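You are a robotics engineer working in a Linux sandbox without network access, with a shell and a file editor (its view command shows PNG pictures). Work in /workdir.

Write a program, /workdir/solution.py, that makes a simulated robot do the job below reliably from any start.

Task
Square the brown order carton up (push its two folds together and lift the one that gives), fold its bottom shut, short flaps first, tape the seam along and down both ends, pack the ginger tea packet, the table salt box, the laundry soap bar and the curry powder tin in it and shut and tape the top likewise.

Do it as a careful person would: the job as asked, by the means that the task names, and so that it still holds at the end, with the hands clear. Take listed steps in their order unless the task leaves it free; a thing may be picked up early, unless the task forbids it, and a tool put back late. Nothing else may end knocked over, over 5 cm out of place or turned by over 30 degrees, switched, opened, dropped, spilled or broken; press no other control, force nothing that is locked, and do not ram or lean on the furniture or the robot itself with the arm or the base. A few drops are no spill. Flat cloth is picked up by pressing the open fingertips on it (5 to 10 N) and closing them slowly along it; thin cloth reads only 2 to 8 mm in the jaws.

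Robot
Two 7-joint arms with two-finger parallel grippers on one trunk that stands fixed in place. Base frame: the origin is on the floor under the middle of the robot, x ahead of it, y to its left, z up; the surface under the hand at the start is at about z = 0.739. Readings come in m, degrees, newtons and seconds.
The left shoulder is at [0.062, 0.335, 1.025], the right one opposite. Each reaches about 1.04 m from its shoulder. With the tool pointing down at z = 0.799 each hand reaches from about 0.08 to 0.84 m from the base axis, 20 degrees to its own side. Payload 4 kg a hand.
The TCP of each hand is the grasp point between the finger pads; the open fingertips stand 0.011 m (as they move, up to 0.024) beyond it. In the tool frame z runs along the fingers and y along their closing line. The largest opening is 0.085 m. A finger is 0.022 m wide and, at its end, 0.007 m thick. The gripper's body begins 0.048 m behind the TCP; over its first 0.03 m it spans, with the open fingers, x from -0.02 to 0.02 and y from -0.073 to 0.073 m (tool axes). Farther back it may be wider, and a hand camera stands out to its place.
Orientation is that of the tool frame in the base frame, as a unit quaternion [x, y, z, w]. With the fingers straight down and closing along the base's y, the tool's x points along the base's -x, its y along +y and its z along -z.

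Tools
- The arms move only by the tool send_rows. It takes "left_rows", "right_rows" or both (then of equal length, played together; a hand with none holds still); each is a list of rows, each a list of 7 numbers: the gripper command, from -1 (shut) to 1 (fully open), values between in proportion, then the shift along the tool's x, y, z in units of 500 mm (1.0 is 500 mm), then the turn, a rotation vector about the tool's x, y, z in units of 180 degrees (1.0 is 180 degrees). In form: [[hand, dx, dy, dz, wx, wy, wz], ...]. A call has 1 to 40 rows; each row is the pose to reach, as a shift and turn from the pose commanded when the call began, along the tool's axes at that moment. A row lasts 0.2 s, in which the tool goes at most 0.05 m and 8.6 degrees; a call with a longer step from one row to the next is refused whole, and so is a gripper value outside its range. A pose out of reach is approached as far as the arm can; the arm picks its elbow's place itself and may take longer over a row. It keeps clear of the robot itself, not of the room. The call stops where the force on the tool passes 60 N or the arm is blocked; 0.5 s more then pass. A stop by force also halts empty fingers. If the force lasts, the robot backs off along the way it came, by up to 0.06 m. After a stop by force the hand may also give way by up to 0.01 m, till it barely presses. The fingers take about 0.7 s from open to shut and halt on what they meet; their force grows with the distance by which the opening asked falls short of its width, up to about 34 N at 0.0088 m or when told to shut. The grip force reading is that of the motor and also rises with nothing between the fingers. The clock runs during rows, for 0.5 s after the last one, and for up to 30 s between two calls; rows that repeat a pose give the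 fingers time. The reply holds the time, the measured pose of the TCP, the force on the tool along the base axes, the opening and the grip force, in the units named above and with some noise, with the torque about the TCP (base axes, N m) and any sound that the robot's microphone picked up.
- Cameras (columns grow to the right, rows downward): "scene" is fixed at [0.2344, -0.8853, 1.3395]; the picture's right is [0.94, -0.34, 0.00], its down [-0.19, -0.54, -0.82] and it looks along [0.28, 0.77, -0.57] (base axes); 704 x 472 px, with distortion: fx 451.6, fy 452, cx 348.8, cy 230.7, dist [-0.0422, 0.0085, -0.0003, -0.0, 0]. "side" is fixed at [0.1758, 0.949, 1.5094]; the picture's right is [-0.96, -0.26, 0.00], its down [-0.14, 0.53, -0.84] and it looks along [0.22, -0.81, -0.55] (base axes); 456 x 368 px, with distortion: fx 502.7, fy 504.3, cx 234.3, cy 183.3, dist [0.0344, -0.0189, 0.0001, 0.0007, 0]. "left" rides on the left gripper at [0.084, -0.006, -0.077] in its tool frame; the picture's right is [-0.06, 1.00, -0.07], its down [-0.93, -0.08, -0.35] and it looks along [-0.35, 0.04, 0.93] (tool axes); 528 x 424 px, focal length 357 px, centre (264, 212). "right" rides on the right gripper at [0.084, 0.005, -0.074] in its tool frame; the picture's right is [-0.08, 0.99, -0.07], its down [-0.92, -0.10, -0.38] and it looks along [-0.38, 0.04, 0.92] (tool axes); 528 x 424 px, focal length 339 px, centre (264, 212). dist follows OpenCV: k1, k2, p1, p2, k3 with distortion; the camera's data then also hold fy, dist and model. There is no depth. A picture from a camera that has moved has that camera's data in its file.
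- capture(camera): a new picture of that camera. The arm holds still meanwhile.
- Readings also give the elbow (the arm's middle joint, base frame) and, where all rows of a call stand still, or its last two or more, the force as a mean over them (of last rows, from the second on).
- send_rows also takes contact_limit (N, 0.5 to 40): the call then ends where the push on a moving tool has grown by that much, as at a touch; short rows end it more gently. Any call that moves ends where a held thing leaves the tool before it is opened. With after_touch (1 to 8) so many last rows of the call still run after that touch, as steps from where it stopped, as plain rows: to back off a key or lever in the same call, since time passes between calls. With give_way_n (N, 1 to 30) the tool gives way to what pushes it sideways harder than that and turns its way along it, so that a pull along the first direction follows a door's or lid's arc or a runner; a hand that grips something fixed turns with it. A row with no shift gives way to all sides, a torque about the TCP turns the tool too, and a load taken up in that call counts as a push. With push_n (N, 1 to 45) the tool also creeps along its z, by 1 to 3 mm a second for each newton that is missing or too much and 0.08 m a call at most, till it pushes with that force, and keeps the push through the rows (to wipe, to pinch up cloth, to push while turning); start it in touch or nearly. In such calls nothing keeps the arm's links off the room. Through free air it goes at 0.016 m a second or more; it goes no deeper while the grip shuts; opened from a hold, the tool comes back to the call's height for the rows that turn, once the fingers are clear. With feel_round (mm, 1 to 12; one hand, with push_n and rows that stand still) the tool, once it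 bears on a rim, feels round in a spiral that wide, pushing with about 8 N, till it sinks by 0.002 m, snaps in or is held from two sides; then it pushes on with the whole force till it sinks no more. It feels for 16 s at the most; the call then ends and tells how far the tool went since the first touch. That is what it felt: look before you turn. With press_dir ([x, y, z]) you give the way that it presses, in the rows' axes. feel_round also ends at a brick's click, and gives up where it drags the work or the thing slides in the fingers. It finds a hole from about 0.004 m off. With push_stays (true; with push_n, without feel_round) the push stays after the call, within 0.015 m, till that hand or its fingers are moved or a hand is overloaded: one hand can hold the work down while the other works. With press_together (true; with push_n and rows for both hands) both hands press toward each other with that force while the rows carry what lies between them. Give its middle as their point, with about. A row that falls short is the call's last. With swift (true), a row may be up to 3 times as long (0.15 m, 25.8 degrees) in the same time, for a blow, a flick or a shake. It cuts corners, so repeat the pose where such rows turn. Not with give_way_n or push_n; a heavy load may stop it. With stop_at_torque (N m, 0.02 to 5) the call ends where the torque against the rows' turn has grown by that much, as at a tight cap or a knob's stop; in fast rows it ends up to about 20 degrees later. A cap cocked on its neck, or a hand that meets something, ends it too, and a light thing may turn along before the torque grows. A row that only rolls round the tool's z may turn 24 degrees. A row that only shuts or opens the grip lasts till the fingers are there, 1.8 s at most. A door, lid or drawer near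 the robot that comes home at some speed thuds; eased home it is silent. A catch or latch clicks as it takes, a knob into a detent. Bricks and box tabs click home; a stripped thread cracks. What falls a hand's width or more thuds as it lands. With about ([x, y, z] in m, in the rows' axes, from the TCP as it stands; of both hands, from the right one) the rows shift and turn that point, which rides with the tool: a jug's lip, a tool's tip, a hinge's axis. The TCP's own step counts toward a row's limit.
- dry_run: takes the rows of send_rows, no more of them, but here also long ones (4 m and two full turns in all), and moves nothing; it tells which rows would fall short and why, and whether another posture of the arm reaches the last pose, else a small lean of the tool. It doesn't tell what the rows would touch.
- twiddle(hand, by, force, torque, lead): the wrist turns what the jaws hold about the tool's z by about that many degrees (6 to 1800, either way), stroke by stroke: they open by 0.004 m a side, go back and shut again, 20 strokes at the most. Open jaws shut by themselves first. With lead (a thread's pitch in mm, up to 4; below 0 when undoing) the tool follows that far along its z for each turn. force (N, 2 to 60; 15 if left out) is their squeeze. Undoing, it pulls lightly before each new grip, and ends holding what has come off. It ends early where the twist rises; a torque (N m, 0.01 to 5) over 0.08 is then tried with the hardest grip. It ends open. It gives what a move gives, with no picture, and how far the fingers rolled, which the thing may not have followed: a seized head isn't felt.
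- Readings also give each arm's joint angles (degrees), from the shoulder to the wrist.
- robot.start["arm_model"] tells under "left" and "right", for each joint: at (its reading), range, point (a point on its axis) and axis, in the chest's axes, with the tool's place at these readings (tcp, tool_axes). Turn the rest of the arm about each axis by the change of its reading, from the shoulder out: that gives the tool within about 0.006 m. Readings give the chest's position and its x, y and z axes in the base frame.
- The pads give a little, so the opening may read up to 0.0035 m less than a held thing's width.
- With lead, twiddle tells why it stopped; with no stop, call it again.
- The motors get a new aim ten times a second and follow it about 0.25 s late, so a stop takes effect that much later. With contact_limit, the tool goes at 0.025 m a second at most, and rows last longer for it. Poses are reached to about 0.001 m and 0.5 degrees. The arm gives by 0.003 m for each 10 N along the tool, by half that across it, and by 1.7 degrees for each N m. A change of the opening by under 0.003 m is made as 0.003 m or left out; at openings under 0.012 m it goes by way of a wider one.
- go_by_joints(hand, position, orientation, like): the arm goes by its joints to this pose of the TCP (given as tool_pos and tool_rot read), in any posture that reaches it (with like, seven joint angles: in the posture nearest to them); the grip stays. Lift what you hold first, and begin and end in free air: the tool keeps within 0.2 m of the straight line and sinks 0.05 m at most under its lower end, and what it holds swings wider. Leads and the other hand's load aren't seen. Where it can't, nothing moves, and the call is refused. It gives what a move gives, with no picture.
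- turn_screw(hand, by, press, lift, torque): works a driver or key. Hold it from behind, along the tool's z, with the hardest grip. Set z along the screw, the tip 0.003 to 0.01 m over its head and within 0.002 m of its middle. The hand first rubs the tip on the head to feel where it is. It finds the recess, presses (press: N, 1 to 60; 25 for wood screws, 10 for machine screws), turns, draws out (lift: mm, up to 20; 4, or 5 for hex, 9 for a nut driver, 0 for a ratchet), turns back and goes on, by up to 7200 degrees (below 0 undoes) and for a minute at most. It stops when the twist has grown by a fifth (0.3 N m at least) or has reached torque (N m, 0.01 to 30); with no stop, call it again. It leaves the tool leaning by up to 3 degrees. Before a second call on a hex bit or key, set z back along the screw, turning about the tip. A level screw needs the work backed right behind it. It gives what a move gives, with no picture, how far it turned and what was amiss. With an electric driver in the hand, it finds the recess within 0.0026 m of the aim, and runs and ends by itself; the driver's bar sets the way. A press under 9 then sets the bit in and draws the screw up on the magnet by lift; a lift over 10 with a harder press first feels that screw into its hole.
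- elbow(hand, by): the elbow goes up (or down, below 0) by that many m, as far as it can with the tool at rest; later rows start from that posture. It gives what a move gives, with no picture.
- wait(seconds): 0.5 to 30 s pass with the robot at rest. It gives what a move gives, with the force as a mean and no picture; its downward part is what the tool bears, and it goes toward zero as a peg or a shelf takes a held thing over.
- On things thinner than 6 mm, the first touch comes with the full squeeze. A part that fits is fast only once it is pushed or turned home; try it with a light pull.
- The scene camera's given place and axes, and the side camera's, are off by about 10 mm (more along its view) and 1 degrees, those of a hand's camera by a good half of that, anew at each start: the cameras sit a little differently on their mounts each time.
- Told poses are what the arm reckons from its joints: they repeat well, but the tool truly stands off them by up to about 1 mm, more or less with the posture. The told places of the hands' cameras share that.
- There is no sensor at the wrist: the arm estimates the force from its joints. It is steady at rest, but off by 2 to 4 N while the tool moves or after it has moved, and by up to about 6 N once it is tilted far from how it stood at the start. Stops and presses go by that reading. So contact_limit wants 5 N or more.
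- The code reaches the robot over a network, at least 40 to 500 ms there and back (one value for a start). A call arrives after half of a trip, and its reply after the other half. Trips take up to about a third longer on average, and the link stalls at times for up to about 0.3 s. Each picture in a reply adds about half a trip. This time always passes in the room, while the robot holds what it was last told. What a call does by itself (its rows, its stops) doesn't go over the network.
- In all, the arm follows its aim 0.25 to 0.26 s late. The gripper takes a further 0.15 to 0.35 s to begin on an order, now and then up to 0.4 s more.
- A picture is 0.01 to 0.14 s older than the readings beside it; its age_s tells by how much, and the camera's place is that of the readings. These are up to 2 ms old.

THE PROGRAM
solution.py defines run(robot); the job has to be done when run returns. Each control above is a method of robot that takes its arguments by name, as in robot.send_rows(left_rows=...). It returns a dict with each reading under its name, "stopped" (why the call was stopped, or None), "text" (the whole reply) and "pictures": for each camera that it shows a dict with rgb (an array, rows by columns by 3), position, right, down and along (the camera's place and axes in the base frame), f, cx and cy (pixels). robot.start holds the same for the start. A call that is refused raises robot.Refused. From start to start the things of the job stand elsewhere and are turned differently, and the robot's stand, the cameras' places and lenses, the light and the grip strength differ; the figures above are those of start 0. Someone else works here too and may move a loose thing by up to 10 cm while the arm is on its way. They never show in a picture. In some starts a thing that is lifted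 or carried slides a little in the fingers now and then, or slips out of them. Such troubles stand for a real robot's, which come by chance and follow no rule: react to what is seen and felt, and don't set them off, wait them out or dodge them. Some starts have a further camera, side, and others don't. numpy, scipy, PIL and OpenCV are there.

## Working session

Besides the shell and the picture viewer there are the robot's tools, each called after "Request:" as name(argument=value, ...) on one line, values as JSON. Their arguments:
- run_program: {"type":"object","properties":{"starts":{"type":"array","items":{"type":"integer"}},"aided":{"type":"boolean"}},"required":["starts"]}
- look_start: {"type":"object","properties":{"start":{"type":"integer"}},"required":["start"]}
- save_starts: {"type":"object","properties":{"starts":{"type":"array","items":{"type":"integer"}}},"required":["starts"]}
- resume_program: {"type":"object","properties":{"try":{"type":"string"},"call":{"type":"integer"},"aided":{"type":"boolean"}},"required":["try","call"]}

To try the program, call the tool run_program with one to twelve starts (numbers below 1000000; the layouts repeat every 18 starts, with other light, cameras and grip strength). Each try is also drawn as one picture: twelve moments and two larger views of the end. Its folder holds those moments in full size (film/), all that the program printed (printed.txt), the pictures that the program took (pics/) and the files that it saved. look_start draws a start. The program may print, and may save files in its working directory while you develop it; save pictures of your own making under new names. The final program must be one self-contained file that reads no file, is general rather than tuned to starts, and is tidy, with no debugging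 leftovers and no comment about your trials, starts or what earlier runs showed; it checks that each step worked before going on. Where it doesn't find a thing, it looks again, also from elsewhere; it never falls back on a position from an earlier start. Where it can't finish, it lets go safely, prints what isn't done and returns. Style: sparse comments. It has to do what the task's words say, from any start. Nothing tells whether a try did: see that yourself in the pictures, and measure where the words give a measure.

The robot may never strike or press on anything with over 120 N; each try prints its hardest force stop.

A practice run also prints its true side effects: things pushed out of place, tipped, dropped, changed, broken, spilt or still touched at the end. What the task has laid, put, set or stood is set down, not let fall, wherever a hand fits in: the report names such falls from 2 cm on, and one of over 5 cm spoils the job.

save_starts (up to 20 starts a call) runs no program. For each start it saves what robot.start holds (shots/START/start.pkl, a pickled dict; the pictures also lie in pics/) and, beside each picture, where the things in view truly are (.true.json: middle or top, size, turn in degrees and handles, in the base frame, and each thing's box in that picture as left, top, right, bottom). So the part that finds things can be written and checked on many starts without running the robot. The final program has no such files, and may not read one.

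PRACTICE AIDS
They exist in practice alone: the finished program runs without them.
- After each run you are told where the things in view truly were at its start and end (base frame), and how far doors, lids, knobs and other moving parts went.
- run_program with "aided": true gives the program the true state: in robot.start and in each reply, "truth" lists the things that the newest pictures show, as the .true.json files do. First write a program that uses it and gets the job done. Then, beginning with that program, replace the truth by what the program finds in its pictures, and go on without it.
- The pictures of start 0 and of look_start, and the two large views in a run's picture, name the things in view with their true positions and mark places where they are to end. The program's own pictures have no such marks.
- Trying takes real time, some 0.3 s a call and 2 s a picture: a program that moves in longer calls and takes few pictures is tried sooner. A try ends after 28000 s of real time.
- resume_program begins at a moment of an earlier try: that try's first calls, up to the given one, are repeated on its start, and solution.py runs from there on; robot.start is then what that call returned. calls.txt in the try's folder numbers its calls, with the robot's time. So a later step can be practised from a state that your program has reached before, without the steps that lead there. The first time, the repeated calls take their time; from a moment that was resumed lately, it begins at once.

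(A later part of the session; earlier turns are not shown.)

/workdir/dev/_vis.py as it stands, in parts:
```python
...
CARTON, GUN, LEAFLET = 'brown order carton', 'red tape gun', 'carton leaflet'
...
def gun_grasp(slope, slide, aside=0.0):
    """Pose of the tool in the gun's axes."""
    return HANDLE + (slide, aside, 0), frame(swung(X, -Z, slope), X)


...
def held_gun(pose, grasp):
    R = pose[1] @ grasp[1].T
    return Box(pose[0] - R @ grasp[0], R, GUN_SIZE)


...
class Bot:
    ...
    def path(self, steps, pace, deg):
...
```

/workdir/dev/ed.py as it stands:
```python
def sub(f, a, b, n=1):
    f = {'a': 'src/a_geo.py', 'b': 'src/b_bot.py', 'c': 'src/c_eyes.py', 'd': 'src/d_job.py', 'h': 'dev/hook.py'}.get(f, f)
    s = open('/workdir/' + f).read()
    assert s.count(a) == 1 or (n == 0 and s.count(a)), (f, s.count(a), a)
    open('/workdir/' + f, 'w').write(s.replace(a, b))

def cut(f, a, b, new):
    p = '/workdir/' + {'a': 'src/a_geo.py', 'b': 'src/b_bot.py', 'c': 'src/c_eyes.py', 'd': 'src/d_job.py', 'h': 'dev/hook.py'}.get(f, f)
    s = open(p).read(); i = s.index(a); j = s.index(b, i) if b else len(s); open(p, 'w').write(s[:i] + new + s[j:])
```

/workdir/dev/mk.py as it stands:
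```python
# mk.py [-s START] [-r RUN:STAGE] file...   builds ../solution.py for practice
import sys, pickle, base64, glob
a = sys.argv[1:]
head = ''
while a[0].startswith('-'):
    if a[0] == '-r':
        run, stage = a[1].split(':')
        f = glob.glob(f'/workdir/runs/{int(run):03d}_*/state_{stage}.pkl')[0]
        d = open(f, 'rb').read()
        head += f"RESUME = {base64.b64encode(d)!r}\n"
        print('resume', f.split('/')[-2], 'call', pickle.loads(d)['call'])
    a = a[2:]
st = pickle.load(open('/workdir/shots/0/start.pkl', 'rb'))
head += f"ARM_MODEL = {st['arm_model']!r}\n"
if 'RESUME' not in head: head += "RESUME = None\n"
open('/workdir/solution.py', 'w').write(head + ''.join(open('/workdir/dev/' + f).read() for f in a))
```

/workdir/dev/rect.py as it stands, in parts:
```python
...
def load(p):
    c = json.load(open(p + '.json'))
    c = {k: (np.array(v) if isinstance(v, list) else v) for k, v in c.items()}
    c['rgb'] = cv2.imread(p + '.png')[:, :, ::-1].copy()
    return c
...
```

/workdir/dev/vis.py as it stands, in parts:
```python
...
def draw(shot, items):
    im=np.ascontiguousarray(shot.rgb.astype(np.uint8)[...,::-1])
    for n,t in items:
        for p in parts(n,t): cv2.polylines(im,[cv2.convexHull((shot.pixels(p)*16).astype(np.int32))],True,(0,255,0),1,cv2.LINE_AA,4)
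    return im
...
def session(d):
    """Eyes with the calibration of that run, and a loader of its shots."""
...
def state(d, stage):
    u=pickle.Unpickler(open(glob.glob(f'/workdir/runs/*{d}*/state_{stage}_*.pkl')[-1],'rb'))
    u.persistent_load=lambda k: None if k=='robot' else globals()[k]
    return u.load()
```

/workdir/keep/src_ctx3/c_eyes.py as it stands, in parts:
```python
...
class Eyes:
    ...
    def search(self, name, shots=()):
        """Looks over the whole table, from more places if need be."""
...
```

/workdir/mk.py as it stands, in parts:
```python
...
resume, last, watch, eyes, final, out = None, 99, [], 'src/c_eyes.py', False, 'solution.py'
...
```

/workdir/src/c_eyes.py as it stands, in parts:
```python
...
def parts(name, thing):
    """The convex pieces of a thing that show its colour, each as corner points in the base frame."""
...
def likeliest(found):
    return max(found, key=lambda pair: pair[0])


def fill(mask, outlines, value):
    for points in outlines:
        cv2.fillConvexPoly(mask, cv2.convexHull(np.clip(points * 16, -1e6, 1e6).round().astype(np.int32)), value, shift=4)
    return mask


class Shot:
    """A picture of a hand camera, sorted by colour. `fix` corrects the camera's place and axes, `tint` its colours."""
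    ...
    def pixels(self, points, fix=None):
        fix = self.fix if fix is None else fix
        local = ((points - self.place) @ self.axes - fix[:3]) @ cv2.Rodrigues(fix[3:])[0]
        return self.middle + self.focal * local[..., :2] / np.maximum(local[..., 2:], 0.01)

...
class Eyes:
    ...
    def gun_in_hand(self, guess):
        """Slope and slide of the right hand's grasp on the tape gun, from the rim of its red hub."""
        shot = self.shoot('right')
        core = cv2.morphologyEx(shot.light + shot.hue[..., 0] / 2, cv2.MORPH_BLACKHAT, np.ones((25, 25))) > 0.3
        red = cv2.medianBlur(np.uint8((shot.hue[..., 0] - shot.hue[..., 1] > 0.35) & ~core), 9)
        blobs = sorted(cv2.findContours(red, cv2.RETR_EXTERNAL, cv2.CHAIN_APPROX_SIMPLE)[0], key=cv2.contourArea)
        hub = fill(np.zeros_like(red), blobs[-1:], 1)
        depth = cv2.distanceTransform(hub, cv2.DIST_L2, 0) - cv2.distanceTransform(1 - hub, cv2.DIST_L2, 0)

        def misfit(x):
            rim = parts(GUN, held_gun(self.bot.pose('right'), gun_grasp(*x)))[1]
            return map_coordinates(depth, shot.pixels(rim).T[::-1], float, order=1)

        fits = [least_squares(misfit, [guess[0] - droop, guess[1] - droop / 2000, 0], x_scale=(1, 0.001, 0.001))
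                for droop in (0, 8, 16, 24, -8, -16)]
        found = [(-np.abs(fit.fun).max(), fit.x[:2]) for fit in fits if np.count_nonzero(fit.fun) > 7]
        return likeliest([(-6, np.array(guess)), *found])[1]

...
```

```bash
cd /workdir && cat dev/sum.py | sed -n 1,60p | grep -n "@" ; grep "@ " runs/067_start246/log.txt | awk '{printf "%s/%s/%s ", $2,$3,$4} END {print ""}'; echo; grep "@ " runs/067_start248/log.txt | awk '{printf "%s/%s/%s ", $2,$3,$4} END {print ""}'
cat > /tmp/g3.py <<'E'
exec(open('/workdir/dev/vis.py').read())
for d in sorted(glob.glob('/workdir/runs/06[1-7]_*')):
    d=os.path.basename(d)
    try:
        e,shot,ns=session(d); job=state(d,6)[2]
    except Exception as x: continue
    mount=job.eyes.mount['right']; L=open(f'/workdir/runs/{d}/log.txt').read().split('\n')
    slope=job.slope if hasattr(job,'slope') else job.gun_style[0]
    out=[]
    for k,l in enumerate(L):
        if 'GUN droop' not in l: continue
        n=int([x for x in L[:k] if x[:1].isdigit()][-1].split()[0])+1
        if n not in ns: continue
        s=shot(n); R=s.axes@mount[1].T; p=s.place-R@mount[0]
        core = cv2.morphologyEx(s.light + s.hue[..., 0] / 2, cv2.MORPH_BLACKHAT, np.ones((25, 25))) > 0.3
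        red = cv2.medianBlur(np.uint8((s.hue[..., 0] - s.hue[..., 1] > 0.35) & ~core), 9)
        blobs = sorted(cv2.findContours(red, cv2.RETR_EXTERNAL, cv2.CHAIN_APPROX_SIMPLE)[0], key=cv2.contourArea)
        hub = fill(np.zeros_like(red), blobs[-1:], 1)
        depth = cv2.distanceTransform(hub, cv2.DIST_L2, 0) - cv2.distanceTransform(1 - hub, cv2.DIST_L2, 0)
        def misfit(x):
            rim = parts(GUN, held_gun((p,R), gun_grasp(*x)))[1]
            return map_coordinates(depth, s.pixels(rim).T[::-1], float, order=1)
        guess=(slope-3,0)
        fits = [least_squares(misfit, [guess[0] - droop, guess[1] - droop / 2000, 0], x_scale=(1, 0.001, 0.001)) for droop in (0, 8, 16, 24, -8, -16)]
        ok=[f.x[0] for f in fits if np.count_nonzero(f.fun) > 7 and np.abs(f.fun).max()<6]
        out.append(f'{len(ok)}'+(f'/{np.ptp(ok):.0f}' if ok and np.ptp(ok)>1 else ''))
    print(d[-3:],' '.join(out))
E
python3 /tmp/g3.py
```

```text
14:        elif l.startswith('@'): w=l.split(); tape.append({'R':'.','RR':':','-':'_'}.get(w[3],w[3]) if int(w[1])<7 and int(w[2])<(9 if 'R' in w[3] else 7) and abs(int(w[4]))<6 else ' '+'/'.join(w[1:5])+' ')
25:        elif l.startswith('!! way'): show=bool(re.search(r'-\d\d@|S\d{4}',l))
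-7/3/- -4/4/- -2/5/- 0/5/- 1/5/- 3/6/- 4/5/- 5/6/- -7/4/- -4/6/- -3/6/- -2/6/R -2/6/R -2/6/- -1/7/R -1/3/R 2/5/R 4/6/R 4/6/RR 4/6/R 5/5/R 6/5/R 7/5/R 8/6/RR 9/5/R -3/2/- 0/3/- 3/3/R 6/3/R 9/4/R -7/3/- -4/5/R -2/5/R -1/5/R -1/3/R 2/6/R 3/6/R 3/7/R 3/6/RR 4/5/R 5/5/R 7/4/R 10/4/R 13/3/RR -3/3/- 0/4/- 3/4/R 6/4/R 8/4/RR 

-7/3/- -4/5/R -3/6/R -2/6/R -1/4/R 2/6/R 2/6/R 2/7/RR 2/6/R 2/6/R 2/6/R 2/6/RR 2/6/R 3/6/R -3/4/R -1/5/R 1/6/R -7/2/R -4/5/R -3/6/R -1/5/R 0/6/R 0/7/R 0/6/RR 0/6/R 0/6/R 1/7/R 1/6/RR 1/6/R 1/6/R -3/5/R -2/6/R -1/6/R 
206 6 6 6 6 6 6
207 6 6 6 6 6 0
208 6 0 6 6 2 0 5 6 6 6/1
209 5 5 5 5 5 5
210 6 6 6 6 6 6
211 5 5 0 5 5 5
212 5 6 6
213 5 4 5 5 5 5
214 6 5/3 4 6/1 5/2 6/3 6 6/3 6/6 6/3 0 0
215 5 6 6 6 6/1 5
212 6
216 4 4 4 4 4 4
219 5 5 5 5 4 5
221 
223 4 0 0 5 5 0
228 5 5 5 5 5 5
221 4/1 4 0 4 3/2 1
246 2 2 2 2 3 2 5 5 5
247 6 6 5 6 6 6
248 6 5 5 6 6 5
```

```bash
cd /workdir && sed -i 's/^for d in sorted/ims=[]\nfor d in sorted/; s/^    print(d\[-3:\].*$/sheet(ims[:16],4,300)/' /tmp/g3.py && python3 - <<'E'
s=open('/tmp/g3.py').read()
s=s.replace("        out.append(","""        pickle.dump((s.rgb,s.light,s.hue,s.place,s.axes,s.focal,s.middle,s.fix,p,R,slope,l),open(f'/tmp/gun_{d}_{n}.pkl','wb'))
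        if len(ok)<2 or np.ptp(ok)>2.5:
            im=draw(s,[]); cv2.drawContours(im,cv2.findContours(hub, cv2.RETR_EXTERNAL, cv2.CHAIN_APPROX_SIMPLE)[0],-1,(0,255,0),1); cv2.putText(im,f'{d[-3:]} {n} {len(ok)}',(5,25),0,0.9,(255,255,255),2); ims.append(im)
        out.append(""")
open('/tmp/g3.py','w').write(s)
E
python3 /tmp/g3.py
```

```text
(no output)
```

View /workdir/v/a.png

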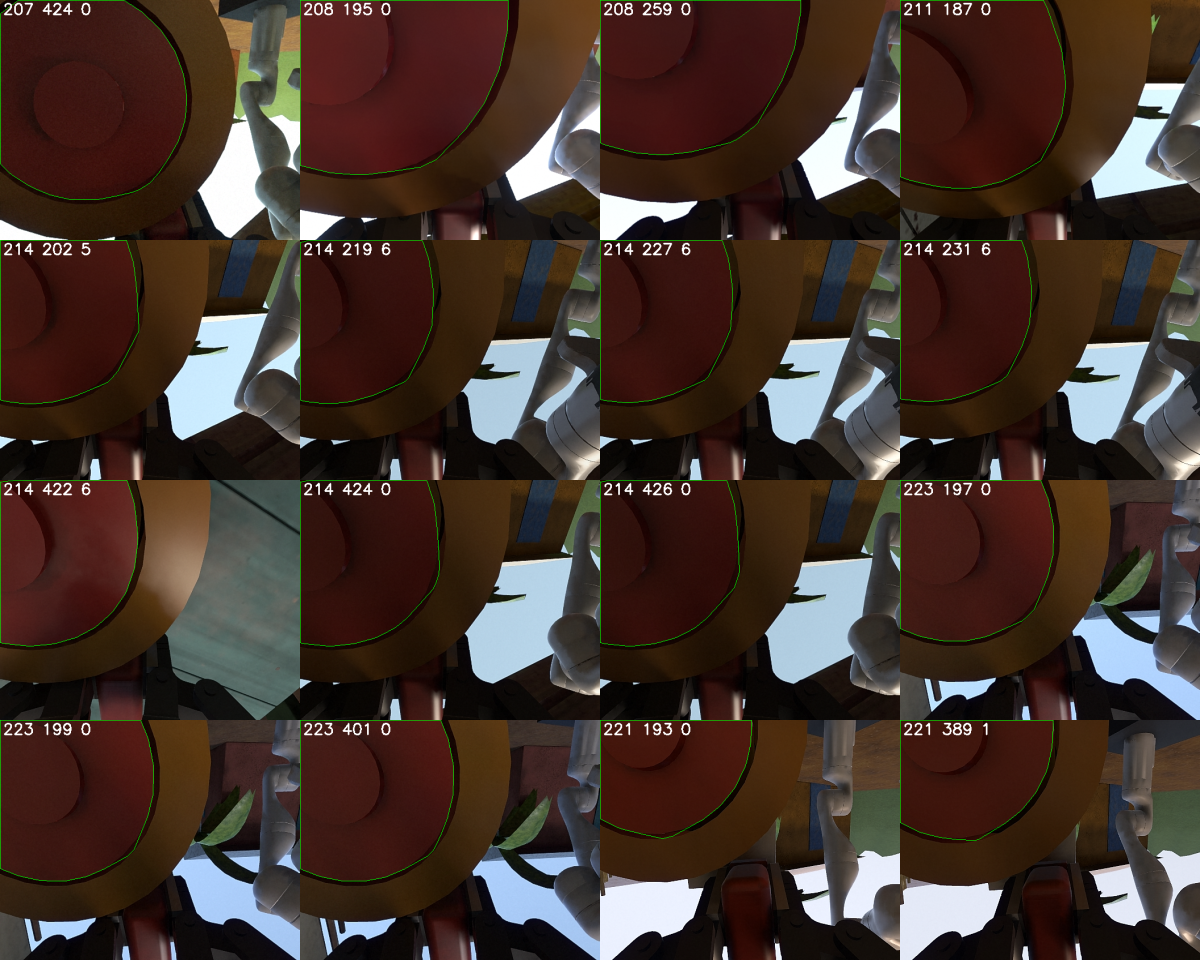

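```bash
cd /workdir && cat > /tmp/g4.py <<'E'
exec(open('/workdir/dev/vis.py').read())
res={}
for f in sorted(glob.glob('/tmp/gun_*.pkl')):
    s=Shot.__new__(Shot)
    s.rgb,s.light,s.hue,s.place,s.axes,s.focal,s.middle,s.fix,p,R,slope,l=pickle.load(open(f,'rb'))
    m=re.search(r'droop (\S+) slide (\S+) bias \[\s*(\S+)\s+(\S+?)\s*\] true: nose (\S+)',l)
    if not m: continue
    true=slope-float(m[1])+float(m[5])+float(m[3])
    core = cv2.morphologyEx(s.light + s.hue[..., 0] / 2, cv2.MORPH_BLACKHAT, np.ones((25, 25)))
    for name,(th,med,hull,loss) in dict(now=(.3,9,1,'linear'),med41=(.3,41,1,'linear'),med41c=(.3,41,1,'cauchy'),nohull=(.3,9,0,'cauchy'),nohull31=(.3,31,0,'cauchy'),th2=(.2,31,1,'cauchy'),th2n=(.2,15,0,'cauchy'),soft=(.2,31,1,'soft_l1')).items():
        red = cv2.medianBlur(np.uint8((s.hue[..., 0] - s.hue[..., 1] > 0.35) & (core<th)), med)
        blobs = sorted(cv2.findContours(red, cv2.RETR_EXTERNAL, cv2.CHAIN_APPROX_SIMPLE)[0], key=cv2.contourArea)
        hub = fill(np.zeros_like(red), blobs[-1:], 1) if hull else cv2.drawContours(np.zeros_like(red), blobs[-1:], -1, 1, -1)
        depth = cv2.distanceTransform(hub, cv2.DIST_L2, 0) - cv2.distanceTransform(1 - hub, cv2.DIST_L2, 0)
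        def misfit(x):
            rim = parts(GUN, held_gun((p,R), gun_grasp(*x)))[1]
            return map_coordinates(depth, s.pixels(rim).T[::-1], float, order=1)
        guess=(slope-3,0)
        fits = [least_squares(misfit, [guess[0] - droop, guess[1] - droop / 2000, 0], x_scale=(1, 0.001, 0.001),loss=loss,f_scale=2) for droop in (0, 8, 16, 24, -8)]
        ok=[(np.percentile(np.abs(x.fun[x.fun!=0]),80),np.abs(x.fun).max(),x.x[0]-true) for x in fits if np.count_nonzero(x.fun) > 7]
        res.setdefault(name,[]).append(min(ok) if ok else (99,99,0))
for k,v in res.items():
    v=np.array(v); print(k,len(v),'p80',np.percentile(v[:,0],[50,90,100]).round(1),'max',np.percentile(v[:,1],[50,90,100]).round(1),'n>6',(v[:,1]>6).sum(),'err',np.percentile(np.abs(v[:,2]),[50,90,97,100]).round(1))
E
time python3 /tmp/g4.py
```

```text
now 119 p80 [1.2 3.3 4.6] max [2.  5.9 7.2] n>6 12 err [0.5 2.8 5.1 8.3]
med41 119 p80 [1.3 2.7 4.8] max [2.4 5.1 6.6] n>6 5 err [0.6 2.3 3.5 6.9]
med41c 119 p80 [  1.3  16.3 101.1] max [  3.5  54.7 178. ] n>6 31 err [ 0.7  4.7 12.3 20.9]
nohull 119 p80 [  1.4  50.  158.5] max [  3.1  71.6 232.8] n>6 40 err [ 0.9  6.6 11.8 29.1]
nohull31 119 p80 [  1.4   6.1 117.9] max [  3.4  10.9 177.9] n>6 37 err [ 0.8  5.2 12.9 22.8]
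th2 119 p80 [  1.1   8.1 100.4] max [  2.4  21.2 130.7] n>6 24 err [ 0.7  3.8 12.  15.6]
th2n 119 p80 [  1.2  48.8 131. ] max [  2.5  67.2 181.8] n>6 30 err [ 0.9  9.2 21.9 33.7]
soft 119 p80 [1.1 1.7 5.1] max [2.  5.  9.9] n>6 10 err [0.6 2.  2.9 5.2]
real	1m54.658s
user	1m56.069s
sys	0m0.632s
```

```bash
cd /workdir && sed -i "s/dict(now=.*).items/dict(a=(.2,31,1,'linear'),b=(.15,41,1,'linear'),c=(.2,51,1,'soft_l1'),d=(.15,41,1,'soft_l1')).items/; s/np.percentile(np.abs(x.fun\[x.fun!=0\]),80)/np.abs(x.fun[x.fun!=0]).mean()/" /tmp/g4.py && OMP_NUM_THREADS=1 python3 /tmp/g4.py
```

```text
a 119 p80 [0.7 1.5 3.3] max [1.8 4.  7. ] n>6 5 err [0.5 2.1 2.8 3.4]
b 119 p80 [0.7 1.4 3.2] max [1.9 3.5 7.5] n>6 2 err [0.5 2.  3.2 4.3]
c 119 p80 [0.7 1.5 2.9] max [2.2 5.5 8.8] n>6 11 err [0.5 2.7 4.1 5.9]
d 119 p80 [0.7 1.2 3. ] max [2.  5.1 9.7] n>6 8 err [0.6 2.1 3.9 5.5]
```

```bash
cd /workdir && python3 - <<'E'
exec(open('dev/ed.py').read())
sub('c', "np.ones((25, 25))) > 0.3", "np.ones((25, 25))) > 0.18")
sub('c', "> 0.35) & ~core), 9)", "> 0.35) & ~core), 31)")
sub('c', "likeliest([(-6, np.array(guess))", "likeliest([(-9, np.array(guess))")
E
cat src/a_geo.py; sed -n '/===== 1 /,/===== 2 /p' runs/067_start221/log.txt | grep -v travel | cut -c1-160 | head -30
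```

```text
"""Erects, tapes, packs and seals the order carton. Lengths are in metres, angles in degrees."""
import contextlib
import itertools
import math
import re

import cv2
import numpy as np
from scipy.ndimage import map_coordinates
from scipy.optimize import least_squares
from scipy.spatial.transform import Rotation

X, Y, Z = np.eye(3)
HANDS = ('left', 'right')
OPEN = 0.085
WIDE, SHUT = dict.fromkeys(HANDS, OPEN), dict.fromkeys(HANDS, 0.0)

# Carton, measured from its middle to the middle of the board.
HALF_LENGTH, HALF_WIDTH = 0.107, 0.077
SHORT_HINGE, LONG_HINGE = 0.0468, 0.0507
FLAP, SKIN, NOTCH = 0.0755, 0.002, 0.003
FLAT_MIDDLE, FLAT_TOP = 0.0065, {'left': 0.0097, 'right': 0.0132}

GOODS = {
    'ginger tea packet': (0.095, 0.050, 0.036),
    'table salt box': (0.085, 0.052, 0.040),
    'laundry soap bar': (0.100, 0.046, 0.034),
    'curry powder tin': (0.050, 0.050, 0.042),
}
TIN = 'curry powder tin'
CARTON, GUN, LEAFLET = 'brown order carton', 'red tape gun', 'carton leaflet'

# Tape gun in its own axes: x to the nose, y to the side of the roll, z off the steel plate.
GUN_SIZE = (0.307, 0.125, 0.058)
HANDLE = np.array([-0.034, -0.018, 0.0])    # held right behind the roll, or the nose droops
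GRASPS = (95, 0), (90, 0), (80, -0.003), (70, -0.007)    # slopes, and slides that keep the fingertips off the roll
GUN_GRIP = (-0.087, -0.018, 0.0), (0.132, 0.020, 0.030)
BUTT, PLATE_CORNER = np.array([-0.125, -0.018, 0.0]), (-0.037, 0.024)
ROLL = np.array([0.036, 0.009, 0.0])
HUB, HUB_RADIUS = ROLL + Z * 0.025, 0.037
ROLLER, ROLLER_RADIUS = np.array([0.1415, -0.050, 0.0]), 0.012
GUN_SPHERES = [(0.036, 0.009, 0, 0.056), (0.13, -0.04, 0, 0.03), (0.09, -0.03, 0, 0.035), (-0.135, -0.018, 0, 0.022),
               (-0.09, -0.018, 0, 0.022)]

HANDY = np.array([0.50, -0.14])     # where both hands work best
WORK_AREA = (0.30, 0.50, 0.4)
OFF_TABLE = {'left': 0.0016, 'right': 0.006}    # of the fingertips, as they push the folds
STANCES = range(-15, 46, 10), (0, 90, -90)      # leans and rolls of a hand that presses on the flat carton
TRIES = 5
TAB = 0.043                         # tape down each end
# How far the hands aim past a surface; the give of the arms turns that into a push.
DRAG, CLAMP, HOLD_DOWN, WALL_PRESS, TOP_PRESS = 0.006, 0.005, 0.014, 0.009, 0.004
ROLLER_GIVE = 0.0065
BUMP = 10                           # newtons


class Trouble(Exception):
    pass


def require(condition, problem):
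    if not condition:
        raise Trouble(problem)


def unit(v):
    v = np.asarray(v, float)
    return v / np.linalg.norm(v)


def cos_sin(deg):
    return math.cos(math.radians(deg)), math.sin(math.radians(deg))


def swung(a, b, deg):
    c, s = cos_sin(deg)
    return a * c + b * s


def turn(axis, deg):
    return cv2.Rodrigues(unit(axis) * math.radians(deg))[0]


def heading(v):
    return math.degrees(math.atan2(v[1], v[0]))


def wrap(deg, period=360):
    return (deg + period / 2) % period - period / 2


def frame(z, x):
    z = unit(z)
    x = unit(x - z * np.dot(x, z))
    return np.column_stack([x, np.cross(z, x), z])


def angle(a, b):
    return math.degrees(math.acos(np.clip((np.trace(a.T @ b) - 1) / 2, -1, 1)))


def within(a, b, slack):
    return np.linalg.norm(a[0] - b[0]) < slack and angle(a[1], b[1]) < 400 * slack


def blend(a, b, s):
    twist = Rotation.from_matrix(a[1].T @ b[1]).as_rotvec()
    return a[0] + s * (b[0] - a[0]), a[1] @ cv2.Rodrigues(s * twist)[0]


def shifted(pose, by):
    return pose[0] + by, pose[1]


def carried(pose, about, to, R):
    return to + R @ (pose[0] - about), R @ pose[1]


def by_hand(steps):
    steps = steps if isinstance(steps, list) else [steps]
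    return {h: [step[h] for step in steps] for h in steps[0]}


def raised(step, by):
    return {h: shifted(pose, Z * by) for h, pose in step.items()}


def only(hand, steps):
    return [{hand: step[hand]} for step in steps]


def other(hand):
    return HANDS[hand == 'left']


def tip_length(gap):
    return float(np.interp(gap, [0, 0.03, 0.05, 0.07, OPEN], [0.024, 0.0232, 0.0212, 0.0168, 0.011]))


def touching(R, point, *normals, gap=0.0, finger=0):
    """Tool pose at which the fingertips (or the one on that side of the tool) touch planes through a point."""
    thick = 0.0035 if finger else gap / 2 + 0.007
    stand_off = sum(n * (abs(R[:, 0] @ n) * 0.011 + abs(R[:, 1] @ n) * thick) for n in normals)
    return point + stand_off - R @ [0, finger * (gap / 2 + thick), tip_length(gap)], R


def on_flap(R, hinge, out, fold, reach, **fingers):
    """Tool pose that holds an upright flap folded that far, away from the side `out`."""
    normal = swung(out, Z, fold)
    return touching(R, hinge + swung(Z, -out, fold) * reach + normal * SKIN, normal, **fingers)


def twists(name):
    return range(0, 360, 20 if name == TIN else 180)


def gun_grasp(slope, slide, aside=0.0):
    """Pose of the tool in the gun's axes."""
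    return HANDLE + (slide, aside, 0), frame(swung(X, -Z, slope), X)


def gun_spheres(grasp):
    return [(*(grasp[1].T @ (p - grasp[0])), radius) for *p, radius in GUN_SPHERES]


def held_gun(pose, grasp):
    R = pose[1] @ grasp[1].T
    return Box(pose[0] - R @ grasp[0], R, GUN_SIZE)


def wielded(steps, grasp, offset=0):
    """Turns steps that give the pose of the gun's roller into steps of the right hand."""
    return [{**step, 'right': carried(grasp, ROLLER, *shifted(step['right'], offset))} for step in steps]


class Box:
    def __init__(self, centre, R, size):
        self.centre, self.R, self.half = np.array(centre, float), R, np.array(size) / 2

    def but(self, **changes):
        return Box(**{'centre': self.centre, 'R': self.R, 'size': 2 * self.half, **changes})

    def spine(self):
        return self.centre + np.outer((-1, 0, 1), self.R[:, 0] * (self.half[0] - self.half[1]))

    def distance(self, points):
        q = np.abs((points - self.centre) @ self.R) - self.half
        return np.linalg.norm(np.maximum(q, 0), axis=-1) + np.minimum(q.max(-1), 0)


class Carton(Box):
    """Axes: along the seam, across it, bottom to top. folds: of the (short, long) flaps at the bottom and the top."""

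    def __init__(self, centre, R, corner=90, folds=((0, 0), (0, 0))):
        self.corner, self.folds, self.upper = corner, folds, int(R[2, 2] > 0.5)
        super().__init__(centre, R, 2 * np.abs(self.panels()).max((0, 1)) + 2 * SKIN)

    def but(self, **changes):
        return Carton(**{'centre': self.centre, 'R': self.R, 'corner': self.corner, 'folds': self.folds, **changes})

    def folded(self, *upper):
        return self.but(folds=[upper if end == self.upper else fold for end, fold in enumerate(self.folds)])

    def lean(self):
        """How far the upper long flaps are folded in."""
        return self.folds[self.upper][1]

    def top(self):
        return self.centre + Z * (LONG_HINGE + SKIN)

    def panels(self):
        length, width = X * (HALF_LENGTH - SKIN), swung(-X, Y, self.corner) * (HALF_WIDTH - SKIN)
        quads = []
        for kind, (middle, half, hinge) in enumerate([(length, width, SHORT_HINGE), (width, -length, LONG_HINGE)]):
            inward = unit(np.cross(Z, half))
            middle = middle - inward * SKIN
            spans = [(-Z * hinge, Z * hinge, half)]
            spans += [(end * hinge, end * hinge + swung(end, inward, fold[kind]) * FLAP, half - unit(half) * NOTCH)
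                      for end, fold in zip((-Z, Z), self.folds)]
            quads += [middle + [a - side, a + side, b + side, b - side] for a, b, side in spans]
        return np.concatenate([quads, np.array(quads) * [-1, -1, 1]])


class Arm:
    """Shoulder, elbow and wrist model of one arm, to tell how well it reaches a chain of poses."""
    SWIVELS = np.arange(-40, 91, 10)
    LIMITS = np.array([175, 126, 175, 145, 175, 117, 175.0])

    def __init__(self, hand, start):
        model = start['arm_model'][hand]
        points = np.array(model['point']) + start['chest position']
        self.side = 1 if hand == 'left' else -1
        self.shoulder = np.r_[points[0, :2], points[1, 2]]
        self.upper = np.linalg.norm(points[3] - points[1])
        self.fore = np.linalg.norm(points[5] - points[3])
        self.hand = np.linalg.norm(np.array(model['tcp']) - model['point'][5])

    def orientation(self, q):
        s = self.side
        return (turn(Z, -s * q[0]) @ turn(Y, q[1]) @ turn(Z, s * q[2]) @ turn(Y, q[3])
                @ turn(Z, s * q[4]) @ turn(Y, q[5]) @ turn(Z, s * q[6] + 180))

    def postures(self, poses):
        """Joint angles, elbow places and degrees of room for each pose and each swivel of the elbow."""
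        def euler(M):
            return np.degrees([np.arctan2(M[..., 1, 2], M[..., 0, 2]), np.arccos(np.clip(M[..., 2, 2], -1, 1)),
                               np.arctan2(M[..., 2, 1], -M[..., 2, 0])])

        def units(v):
            return v / np.linalg.norm(v, axis=-1, keepdims=True)

        a, b, s = self.upper, self.fore, self.side
        R = np.array([pose[1] for pose in poses])[:, None]
        wrist = np.array([pose[0] for pose in poses])[:, None] - self.hand * R[..., 2] - self.shoulder
        reach = np.linalg.norm(wrist, axis=-1, keepdims=True)
        n, span = wrist / reach, np.clip(reach, a - b + 0.002, a + b - 0.002)
        along = (a * a - b * b + span ** 2) / (2 * span)
        up = units(Z - n * n[..., 2:])
        swivel = np.radians(self.SWIVELS)[None, :, None]
        elbow = n * along + np.sqrt(a * a - along ** 2) * (np.cos(swivel) * up + np.sin(swivel) * s * np.cross(up, n))
        upper, fore = elbow / a, (n * span - elbow) / b
        axis = units(np.cross(upper, fore))
        q1, q2, q3 = euler(np.stack([np.cross(axis, upper), axis, upper], -1))
        q5, q6, q7 = euler(np.stack([np.cross(axis, fore), axis, fore], -2) @ (R * [-1, -1, 1]))
        q4 = np.degrees(np.arccos(np.clip((upper * fore).sum(-1), -1, 1)))
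        q = np.stack([-s * q1, q2, s * q3, q4, s * q5, q6, s * q7], -1)
        room = np.minimum((self.LIMITS - np.abs(q)).min(-1), (a + b - reach[..., 0]) * 500)
        forward = np.degrees(np.arccos(n[..., 2]) - np.arccos(along[..., 0] / a))
        return q, elbow + self.shoulder, np.minimum(np.minimum(room, q6 - 8), forward + 10)

    def plan(self, poses, now=None):
        """Cost, joint angles and elbow places of the chain of postures that keeps most room."""
        q, elbow, room = self.postures(poses)
        own = (np.maximum(0, 22 - room) ** 2 + 500 * np.maximum(0, 5 - room) + 0.05 * (self.SWIVELS - 4) ** 2
               + 1e5 * np.maximum(0, self.shoulder[2] + 0.02 - elbow[..., 2]) ** 2)
        cost = own[0] + (0 if now is None else 1e5 * (np.abs(q[0] - now).max(1) > 130))
        links = []
        for k in range(1, len(poses)):
            jump = np.abs(q[k][:, None] - q[k - 1][None]).max(2)
            total = cost[None] + 0.01 * jump ** 2 + 1e5 * (jump > 130)
            links.append(total.argmin(1))
            cost = own[k] + total.min(1)
        chain = [int(cost.argmin())]
        for link in reversed(links):
            chain.insert(0, int(link[chain[0]]))
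        pick = np.arange(len(poses)), chain
        return own[pick].max() + 1e5 * (cost.min() - own[pick].sum() >= 1e5), q[pick], elbow[pick]
===== 1 move the goods aside call 54 cpu 14
   find 56 s90 s72 s83 f95 f55 f51 table salt err [ 1.5  0.6 -0.6] dy-0.2 moved [0. 0.] 0
   best transfer motion [(1, ('right', 0, 0, 0))] 
   confirm 59 table salt f69/10
Setback: the table salt box has moved
60 163s withdraw:bot.attempt({h: (p + (Z - R[:, 2])   |r F[1 0 0] gap66 g0  
   find 65 s94 f98 brown orde err [1.5 2.  1.2] dy-0.3 corner 2.0 folds [0 0 0 0] | [0.375, -0.137, 0.732] y-92.0 t0 moved [ 0. -0.] 0
   find 67 s92 s74 s83 f96 f47 f51 table salt err [ 1.5  0.5 -0.6] dy-0.2 moved [ 0. -0.] 0
   best transfer motion [(1, ('right', 0, 0, 0))] 
   confirm 70 table salt f66/10
71 197s seize:bot.move(take, pace=0.015, contact   |r F[2 0 2] gap66 g0  
72 199s seize:bot.grip(**{h: squeeze})   |r F[ 2 -1  2] gap52 g6  
73 202s lift:self.bot.move([raised(take, z) for   |r F[ 0 -1 -2] gap52 g6  
75 209s put:bot.attempt(raised(place, -0.001),   |r F[4 0 0] gap52 g6  
76 210s let_go:bot.grip(**{h: opening})   |r F[4 0 0] gap60 g0  
77 212s let_go:bot.move(raised(place, height), pa   |r F[3 0 0] gap60 g0  
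   find 80 s103 curry powd err [ 1.   1.2 -0.6] dy-11.0 moved [-1.  1.] 0
   best transfer motion [(1, ('left', 80, 0, 90))] 
   confirm 82 curry powd s127
83 232s seize:bot.move(take, pace=0.015, contact   |l F[-1 -2  0] gap64 g0  
84 234s seize:bot.grip(**{h: squeeze})   |l F[-2 -3  0] gap50 g18  
85 237s lift:self.bot.move([raised(take, z) for   |l F[-2 -1 -1] gap50 g17  
87 244s put:bot.attempt(raised(place, -0.001),   |l F[ 0 -1  2] gap50 g17  
88 246s let_go:bot.grip(**{h: opening})   |l F[ 0 -1  1] gap57 g0  
89 248s let_go:bot.move(raised(place, height), pa   |l F[-2 -1  0] gap57 g0  
   find 91 s94 s74 s79 f100 f20 f80 laundry so err [ 0.1  0.8 -0.6] dy0.0 moved [-0.  0.] 0
   best transfer motion [(2, ('left', 0, 0, 0))] 
   confirm 93 laundry so f100/0
94 260s seize:bot.move(take, pace=0.015, contact   |l F[0 0 0] gap60 g0  
95 263s seize:bot.grip(**{h: squeeze})   |l F[-1  0  0] gap46 g16  
```

```bash
cd /workdir && python3 - <<'E'
import glob,re
for d in sorted(glob.glob('runs/0[56][0-9]_*/log.txt')):
    st=0; out=[]
    for l in open(d):
        if l.startswith('====='): st=int(l.split()[1])
        m=re.search(r'find (\d+) .*? (brown|red|ginger|table|laundry|curry|carton) .*moved \[\s*(\S+)\s+(\S+?)\s*\] (\d+)',l)
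        if m and st>0:
            v=(float(m[3])**2+float(m[4])**2)**.5
            if v>(25 if m[2]=='brown' else 12): out.append(f'{st}:{m[2]}{v:.0f}')
        if 'Setback' in l: out.append(f'{st}!'+l[13:].strip()[:24])
    if out: print(d[5:8],d.split('start')[1][:-8],' '.join(out)[:200])
E
```

```text
051 198 11!tape does not stick 11!tape does not stick
052 199 6!tape does not stick 6!tape does not stick 6!tape was not cut 6!tape does not stick 6!tape does not stick
052 200 3!brown order carton has m 3!brown order carton has m 3!brown order carton has m 3!brown order carton has m 3!brown order carton has m
052 201 6!left hand fell short 6!left hand fell short 6!left hand fell short 10!thing is in the way of t
055 199 6!right hand fell short
056 199 6!tape does not stick 9:brown32 10!fingers missed the curry 10:curry96 11!tape does not stick 11!tape does not stick 11!tape does not stick 11!tape does not stick 11!tape does not stick
058 199 9:brown34
059 204 6!right hand lost what it  6:red235 11!right hand lost what it  11:red71
061 208 6!right hand lost what it  9:brown31
062 209 11!left hand lost what it h 11!left hand lost what it h 11!left hand lost what it h 11!left hand lost what it h
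063 211 11!fingers missed the curry 11:curry90
063 212 11!left hand cannot get the 11!left hand cannot get the 11!left hand cannot get the 11!left hand cannot get the 11!left hand cannot get the
063 213 1!left hand lost what it h 11:curry29
064 212 6!right hand lost what it  6!red tape gun is not to b 6!red tape gun is not to b 6!red tape gun is not to b 6!red tape gun is not to b
064 219 10:brown35
064 221 1!table salt box has moved 6!ped in row 4 (right hand 6!ped in row 5 (right hand 6!ped in row 5 (right hand 6!ped in row 4 (right hand 6!ped in row 5 (right hand
065 212 6:red304 6!right hand fell short 6!right hand fell short 6!ng again did not help 6!right hand fell short 6!right hand fell short 6!ng again did not help
066 212 6:red304 6:red146 6:red164
067 221 1!table salt box has moved
067 246 6!tape does not stick
```

```bash
cd /workdir && ./mk.py -f && wc solution.py && awk 'length>128' solution.py | wc -l && (python3 -m pyflakes solution.py 2>&1 | head -5); python3 - <<'E'
import ast,re,collections
s=open('/workdir/solution.py').read(); t=ast.parse(s)
names=[n.name for n in ast.walk(t) if isinstance(n,ast.FunctionDef)]+[x.id for n in t.body if isinstance(n,ast.Assign) for tt in n.targets for x in ast.walk(tt) if isinstance(x,ast.Name)]
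print([n for n in set(names) if len(re.findall(r'\b'+n+r'\b',s))<2])
E
```

```text
 1558  9200 76809 solution.py
0
python3.13: No module named pyflakes
[]
```

```bash
cd /workdir && cp solution.py keep/final_v1.py
```

```text
(no output)
```

Request:
run_program(starts=[3006,3007,3008,3009,3010,3011,3012,3013,3014,3015])

```text
start 3006: the program ran to its end; ended at 1192 s after 418 calls; force stops 0; side effects: none; picture: runs/068_start3006/film.png
truly, at the start (base frame, m): brown order carton middle [0.46, -0.254, 0.74], turned -91.0 degrees; ginger tea packet middle [0.32, 0.086, 0.757], turned -19.0 degrees; brown order carton inside top [0.416, -0.253, 0.817], turned -91.0 degrees; table salt box middle [0.578, 0.218, 0.759], turned 7.0 degrees; laundry soap bar middle [0.47, -0.008, 0.756], turned -162.0 degrees; curry powder tin middle [0.416, 0.238, 0.76], turned 12.0 degrees; brown order carton left wall middle [0.461, -0.224, 0.747], turned to 2.0 degrees (shut 90.0, open 0.0); brown order carton back wall middle [0.456, -0.404, 0.75], turned to 178.0 degrees (shut 90.0, open 0.0); brown order carton left bottom flap middle [0.376, -0.222, 0.747], turned to 0.0 degrees (shut 90.0, open 0.0); brown order carton left top flap middle [0.546, -0.226, 0.747], turned to 0.0 degrees (shut 90.0, open 0.0); brown order carton front bottom flap middle [0.371, -0.252, 0.74], turned to 0.0 degrees (shut 90.0, open 0.0); brown order carton front top flap middle [0.549, -0.257, 0.74], turned to 0.0 degrees (shut 90.0, open 0.0); brown order carton back bottom flap middle [0.367, -0.402, 0.75], turned to 0.0 degrees (shut 90.0, open 0.0); brown order carton back top flap middle [0.545, -0.407, 0.75], turned to 0.0 degrees (shut 90.0, open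 0.0); brown order carton right wall middle [0.456, -0.435, 0.743], turned to 2.0 degrees (shut 90.0, open 0.0); brown order carton right bottom flap middle [0.371, -0.432, 0.743], turned to -0.0 degrees (shut 90.0, open 0.0)
truly, at the end (base frame, m): brown order carton middle [0.472, -0.069, 0.791], turned 13.0 degrees; ginger tea packet middle [0.455, -0.152, 0.804], turned -77.0 degrees; brown order carton inside top [0.489, -0.144, 0.746], turned 13.0 degrees; table salt box middle [0.455, -0.151, 0.766], turned -77.0 degrees; curry powder tin middle [0.53, -0.135, 0.801], turned 15.0 degrees; brown order carton back top flap middle [0.503, -0.18, 0.842], turned to 90.2 degrees (shut 90.0, open 0.0); brown order carton left top flap middle [0.424, -0.157, 0.838], turned to 90.0 degrees (shut 90.0, open 0.0); brown order carton front top flap middle [0.481, -0.106, 0.842], turned to 90.3 degrees (shut 90.0, open 0.0); brown order carton right top flap middle [0.559, -0.129, 0.838], turned to 90.0 degrees (shut 90.0, open 0.0); brown order carton back wall middle [0.511, -0.218, 0.791], turned to 92.0 degrees (shut 90.0, open 0.0); brown order carton left wall middle [0.387, -0.167, 0.791], turned to 88.0 degrees (shut 90.0, open 0.0); brown order carton right wall middle [0.596, -0.12, 0.791], turned to 88.0 degrees (shut 90.0, open 0.0); brown order carton left bottom flap middle [0.424, -0.157, 0.744], turned to 89.7 degrees (shut 90.0, open 0.0); brown order carton back bottom flap middle [0.503, -0.18, 0.74], turned to 90.0 degrees (shut 90.0, open 0.0); brown order carton front bottom flap middle [0.481, -0.106, 0.74], turned to 90.0 degrees (shut 90.0, open 0.0); red tape gun middle [0.467, -0.605, 0.768], turned 53.0 degrees
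truly, parts that move: brown order carton left wall turns from 90 (shut) to 0 (open) degrees: 2 at the start, 2 to 132.5 on the way, 88 at the end; brown order carton back wall turns from 90 (shut) to 0 (open) degrees: 178 at the start, 47.5 to 178 on the way, 92 at the end; brown order carton left bottom flap turns from 90 (shut) to 0 (open) degrees: 0 at the start, -0.4 to 94.2 on the way, 89.7 at the end; brown order carton left top flap turns from 90 (shut) to 0 (open) degrees: 0 at the start, -1.5 to 97.8 on the way, 90 at the end; brown order carton front bottom flap turns from 90 (shut) to 0 (open) degrees: 0 at the start, 0 to 90.5 on the way, 90 at the end; brown order carton front top flap turns from 90 (shut) to 0 (open) degrees: 0 at the start, -79.8 to 90.5 on the way, 90.3 at the end; brown order carton back bottom flap turns from 90 (shut) to 0 (open) degrees: 0 at the start, 0 to 90.3 on the way, 90 at the end; brown order carton back top flap turns from 90 (shut) to 0 (open) degrees: 0 at the start, -81 to 90.3 on the way, 90.2 at the end
Setback: the left hand cannot get there: it found no way there; nothing moved
The carton is packed and sealed.

start 3007: the program ran to its end; ended at 1615 s after 614 calls; force stops 0; side effects: none; picture: runs/068_start3007/film.png
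truly, at the start (base frame, m): brown order carton middle [0.392, -0.12, 0.741], turned -107.0 degrees; ginger tea packet middle [0.412, 0.117, 0.757], turned 32.0 degrees; brown order carton inside top [0.35, -0.107, 0.818], turned -107.0 degrees; table salt box middle [0.573, 0.209, 0.759], turned 16.0 degrees; laundry soap bar middle [0.558, 0.103, 0.756], turned -152.0 degrees; curry powder tin middle [0.43, 0.287, 0.76], turned 84.0 degrees; brown order carton back top flap middle [0.434, -0.289, 0.75], turned to 0.0 degrees (shut 90.0, open 0.0); brown order carton front top flap middle [0.477, -0.145, 0.741], turned to 0.0 degrees (shut 90.0, open 0.0); brown order carton left top flap middle [0.482, -0.115, 0.747], turned to 0.0 degrees (shut 90.0, open 0.0); brown order carton right top flap middle [0.421, -0.316, 0.743], turned to -0.0 degrees (shut 90.0, open 0.0); brown order carton back wall middle [0.349, -0.263, 0.75], turned to 178.0 degrees (shut 90.0, open 0.0); carton leaflet middle [0.731, -0.244, 0.872], turned -85.0 degrees; brown order carton left wall middle [0.401, -0.091, 0.747], turned to 2.0 degrees (shut 90.0, open 0.0); brown order carton right wall middle [0.34, -0.292, 0.743], turned to 2.0 degrees (shut 90.0, open 0.0); brown order carton back bottom flap middle [0.264, -0.237, 0.75], turned to 0.0 degrees (shut 90.0, open 0.0); brown order carton front bottom flap middle [0.307, -0.094, 0.741], turned to 0.0 degrees (shut 90.0, open 0.0)
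truly, at the end (base frame, m): brown order carton middle [0.407, -0.068, 0.791], turned 23.0 degrees; ginger tea packet middle [0.404, -0.156, 0.764], turned -66.0 degrees; brown order carton inside top [0.437, -0.139, 0.747], turned 23.0 degrees; table salt box middle [0.403, -0.155, 0.802], turned -67.0 degrees; laundry soap bar middle [0.473, -0.124, 0.763], turned 113.0 degrees; curry powder tin middle [0.474, -0.126, 0.801], turned -3.0 degrees; brown order carton back top flap middle [0.454, -0.174, 0.842], turned to 90.2 degrees (shut 90.0, open 0.0); brown order carton right top flap middle [0.501, -0.111, 0.838], turned to 90.0 degrees (shut 90.0, open 0.0); brown order carton front top flap middle [0.422, -0.103, 0.842], turned to 90.3 degrees (shut 90.0, open 0.0); brown order carton left top flap middle [0.375, -0.166, 0.838], turned to 90.0 degrees (shut 90.0, open 0.0); brown order carton back wall middle [0.47, -0.209, 0.791], turned to 90.7 degrees (shut 90.0, open 0.0); brown order carton right wall middle [0.536, -0.096, 0.791], turned to 89.3 degrees (shut 90.0, open 0.0); brown order carton left wall middle [0.34, -0.181, 0.791], turned to 89.3 degrees (shut 90.0, open 0.0); brown order carton back bottom flap middle [0.454, -0.174, 0.741], turned to 90.0 degrees (shut 90.0, open 0.0); brown order carton left bottom flap middle [0.375, -0.166, 0.745], turned to 89.7 degrees (shut 90.0, open 0.0); brown order carton front bottom flap middle [0.422, -0.103, 0.741], turned to 90.0 degrees (shut 90.0, open 0.0)
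truly, parts that move: brown order carton back top flap turns from 90 (shut) to 0 (open) degrees: 0 at the start, -80.6 to 90.3 on the way, 90.2 at the end; brown order carton front top flap turns from 90 (shut) to 0 (open) degrees: 0 at the start, -78.7 to 90.6 on the way, 90.3 at the end; brown order carton left top flap turns from 90 (shut) to 0 (open) degrees: 0 at the start, -2.7 to 94.8 on the way, 90 at the end; brown order carton right top flap turns from 90 (shut) to 0 (open) degrees: -0 at the start, -1.3 to 95.4 on the way, 90 at the end; brown order carton back wall turns from 90 (shut) to 0 (open) degrees: 178 at the start, 45.2 to 178 on the way, 90.7 at the end; brown order carton left wall turns from 90 (shut) to 0 (open) degrees: 2 at the start, 2 to 134.8 on the way, 89.3 at the end; brown order carton right wall turns from 90 (shut) to 0 (open) degrees: 2 at the start, 2 to 134.8 on the way, 89.3 at the end; brown order carton back bottom flap turns from 90 (shut) to 0 (open) degrees: 0 at the start, 0 to 90.3 on the way, 90 at the end
Setback: the tape does not stick
Setback: the right hand lost what it held
Setback: the tape does not stick
The carton is packed and sealed.

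start 3008: the program ran to its end; ended at 1281 s after 463 calls; force stops 0; side effects: none; picture: runs/068_start3008/film.png
truly, at the start (base frame, m): ginger tea packet middle [0.43, 0.049, 0.767], turned -110.0 degrees; brown order carton inside top [0.553, -0.066, 0.827], turned -118.0 degrees; table salt box middle [0.373, 0.182, 0.769], turned 155.0 degrees; laundry soap bar middle [0.647, 0.214, 0.766], turned -98.0 degrees; curry powder tin middle [0.601, 0.062, 0.77], turned 140.0 degrees; brown order carton back wall middle [0.523, -0.219, 0.76], turned to 178.0 degrees (shut 90.0, open 0.0); brown order carton back bottom flap middle [0.444, -0.178, 0.76], turned to 0.0 degrees (shut 90.0, open 0.0); brown order carton right wall middle [0.509, -0.246, 0.753], turned to 2.0 degrees (shut 90.0, open 0.0); brown order carton right bottom flap middle [0.433, -0.207, 0.753], turned to -0.0 degrees (shut 90.0, open 0.0); brown order carton back top flap middle [0.601, -0.261, 0.76], turned to 0.0 degrees (shut 90.0, open 0.0); brown order carton right top flap middle [0.584, -0.285, 0.753], turned to -0.0 degrees (shut 90.0, open 0.0); brown order carton front bottom flap middle [0.513, -0.045, 0.751], turned to 0.0 degrees (shut 90.0, open 0.0); brown order carton left wall middle [0.606, -0.06, 0.757], turned to 2.0 degrees (shut 90.0, open 0.0); brown order carton left bottom flap middle [0.531, -0.021, 0.757], turned to 0.0 degrees (shut 90.0, open 0.0); brown order carton front top flap middle [0.671, -0.128, 0.751], turned to 0.0 degrees (shut 90.0, open 0.0); brown order carton left top flap middle [0.681, -0.099, 0.757], turned to 0.0 degrees (shut 90.0, open 0.0)
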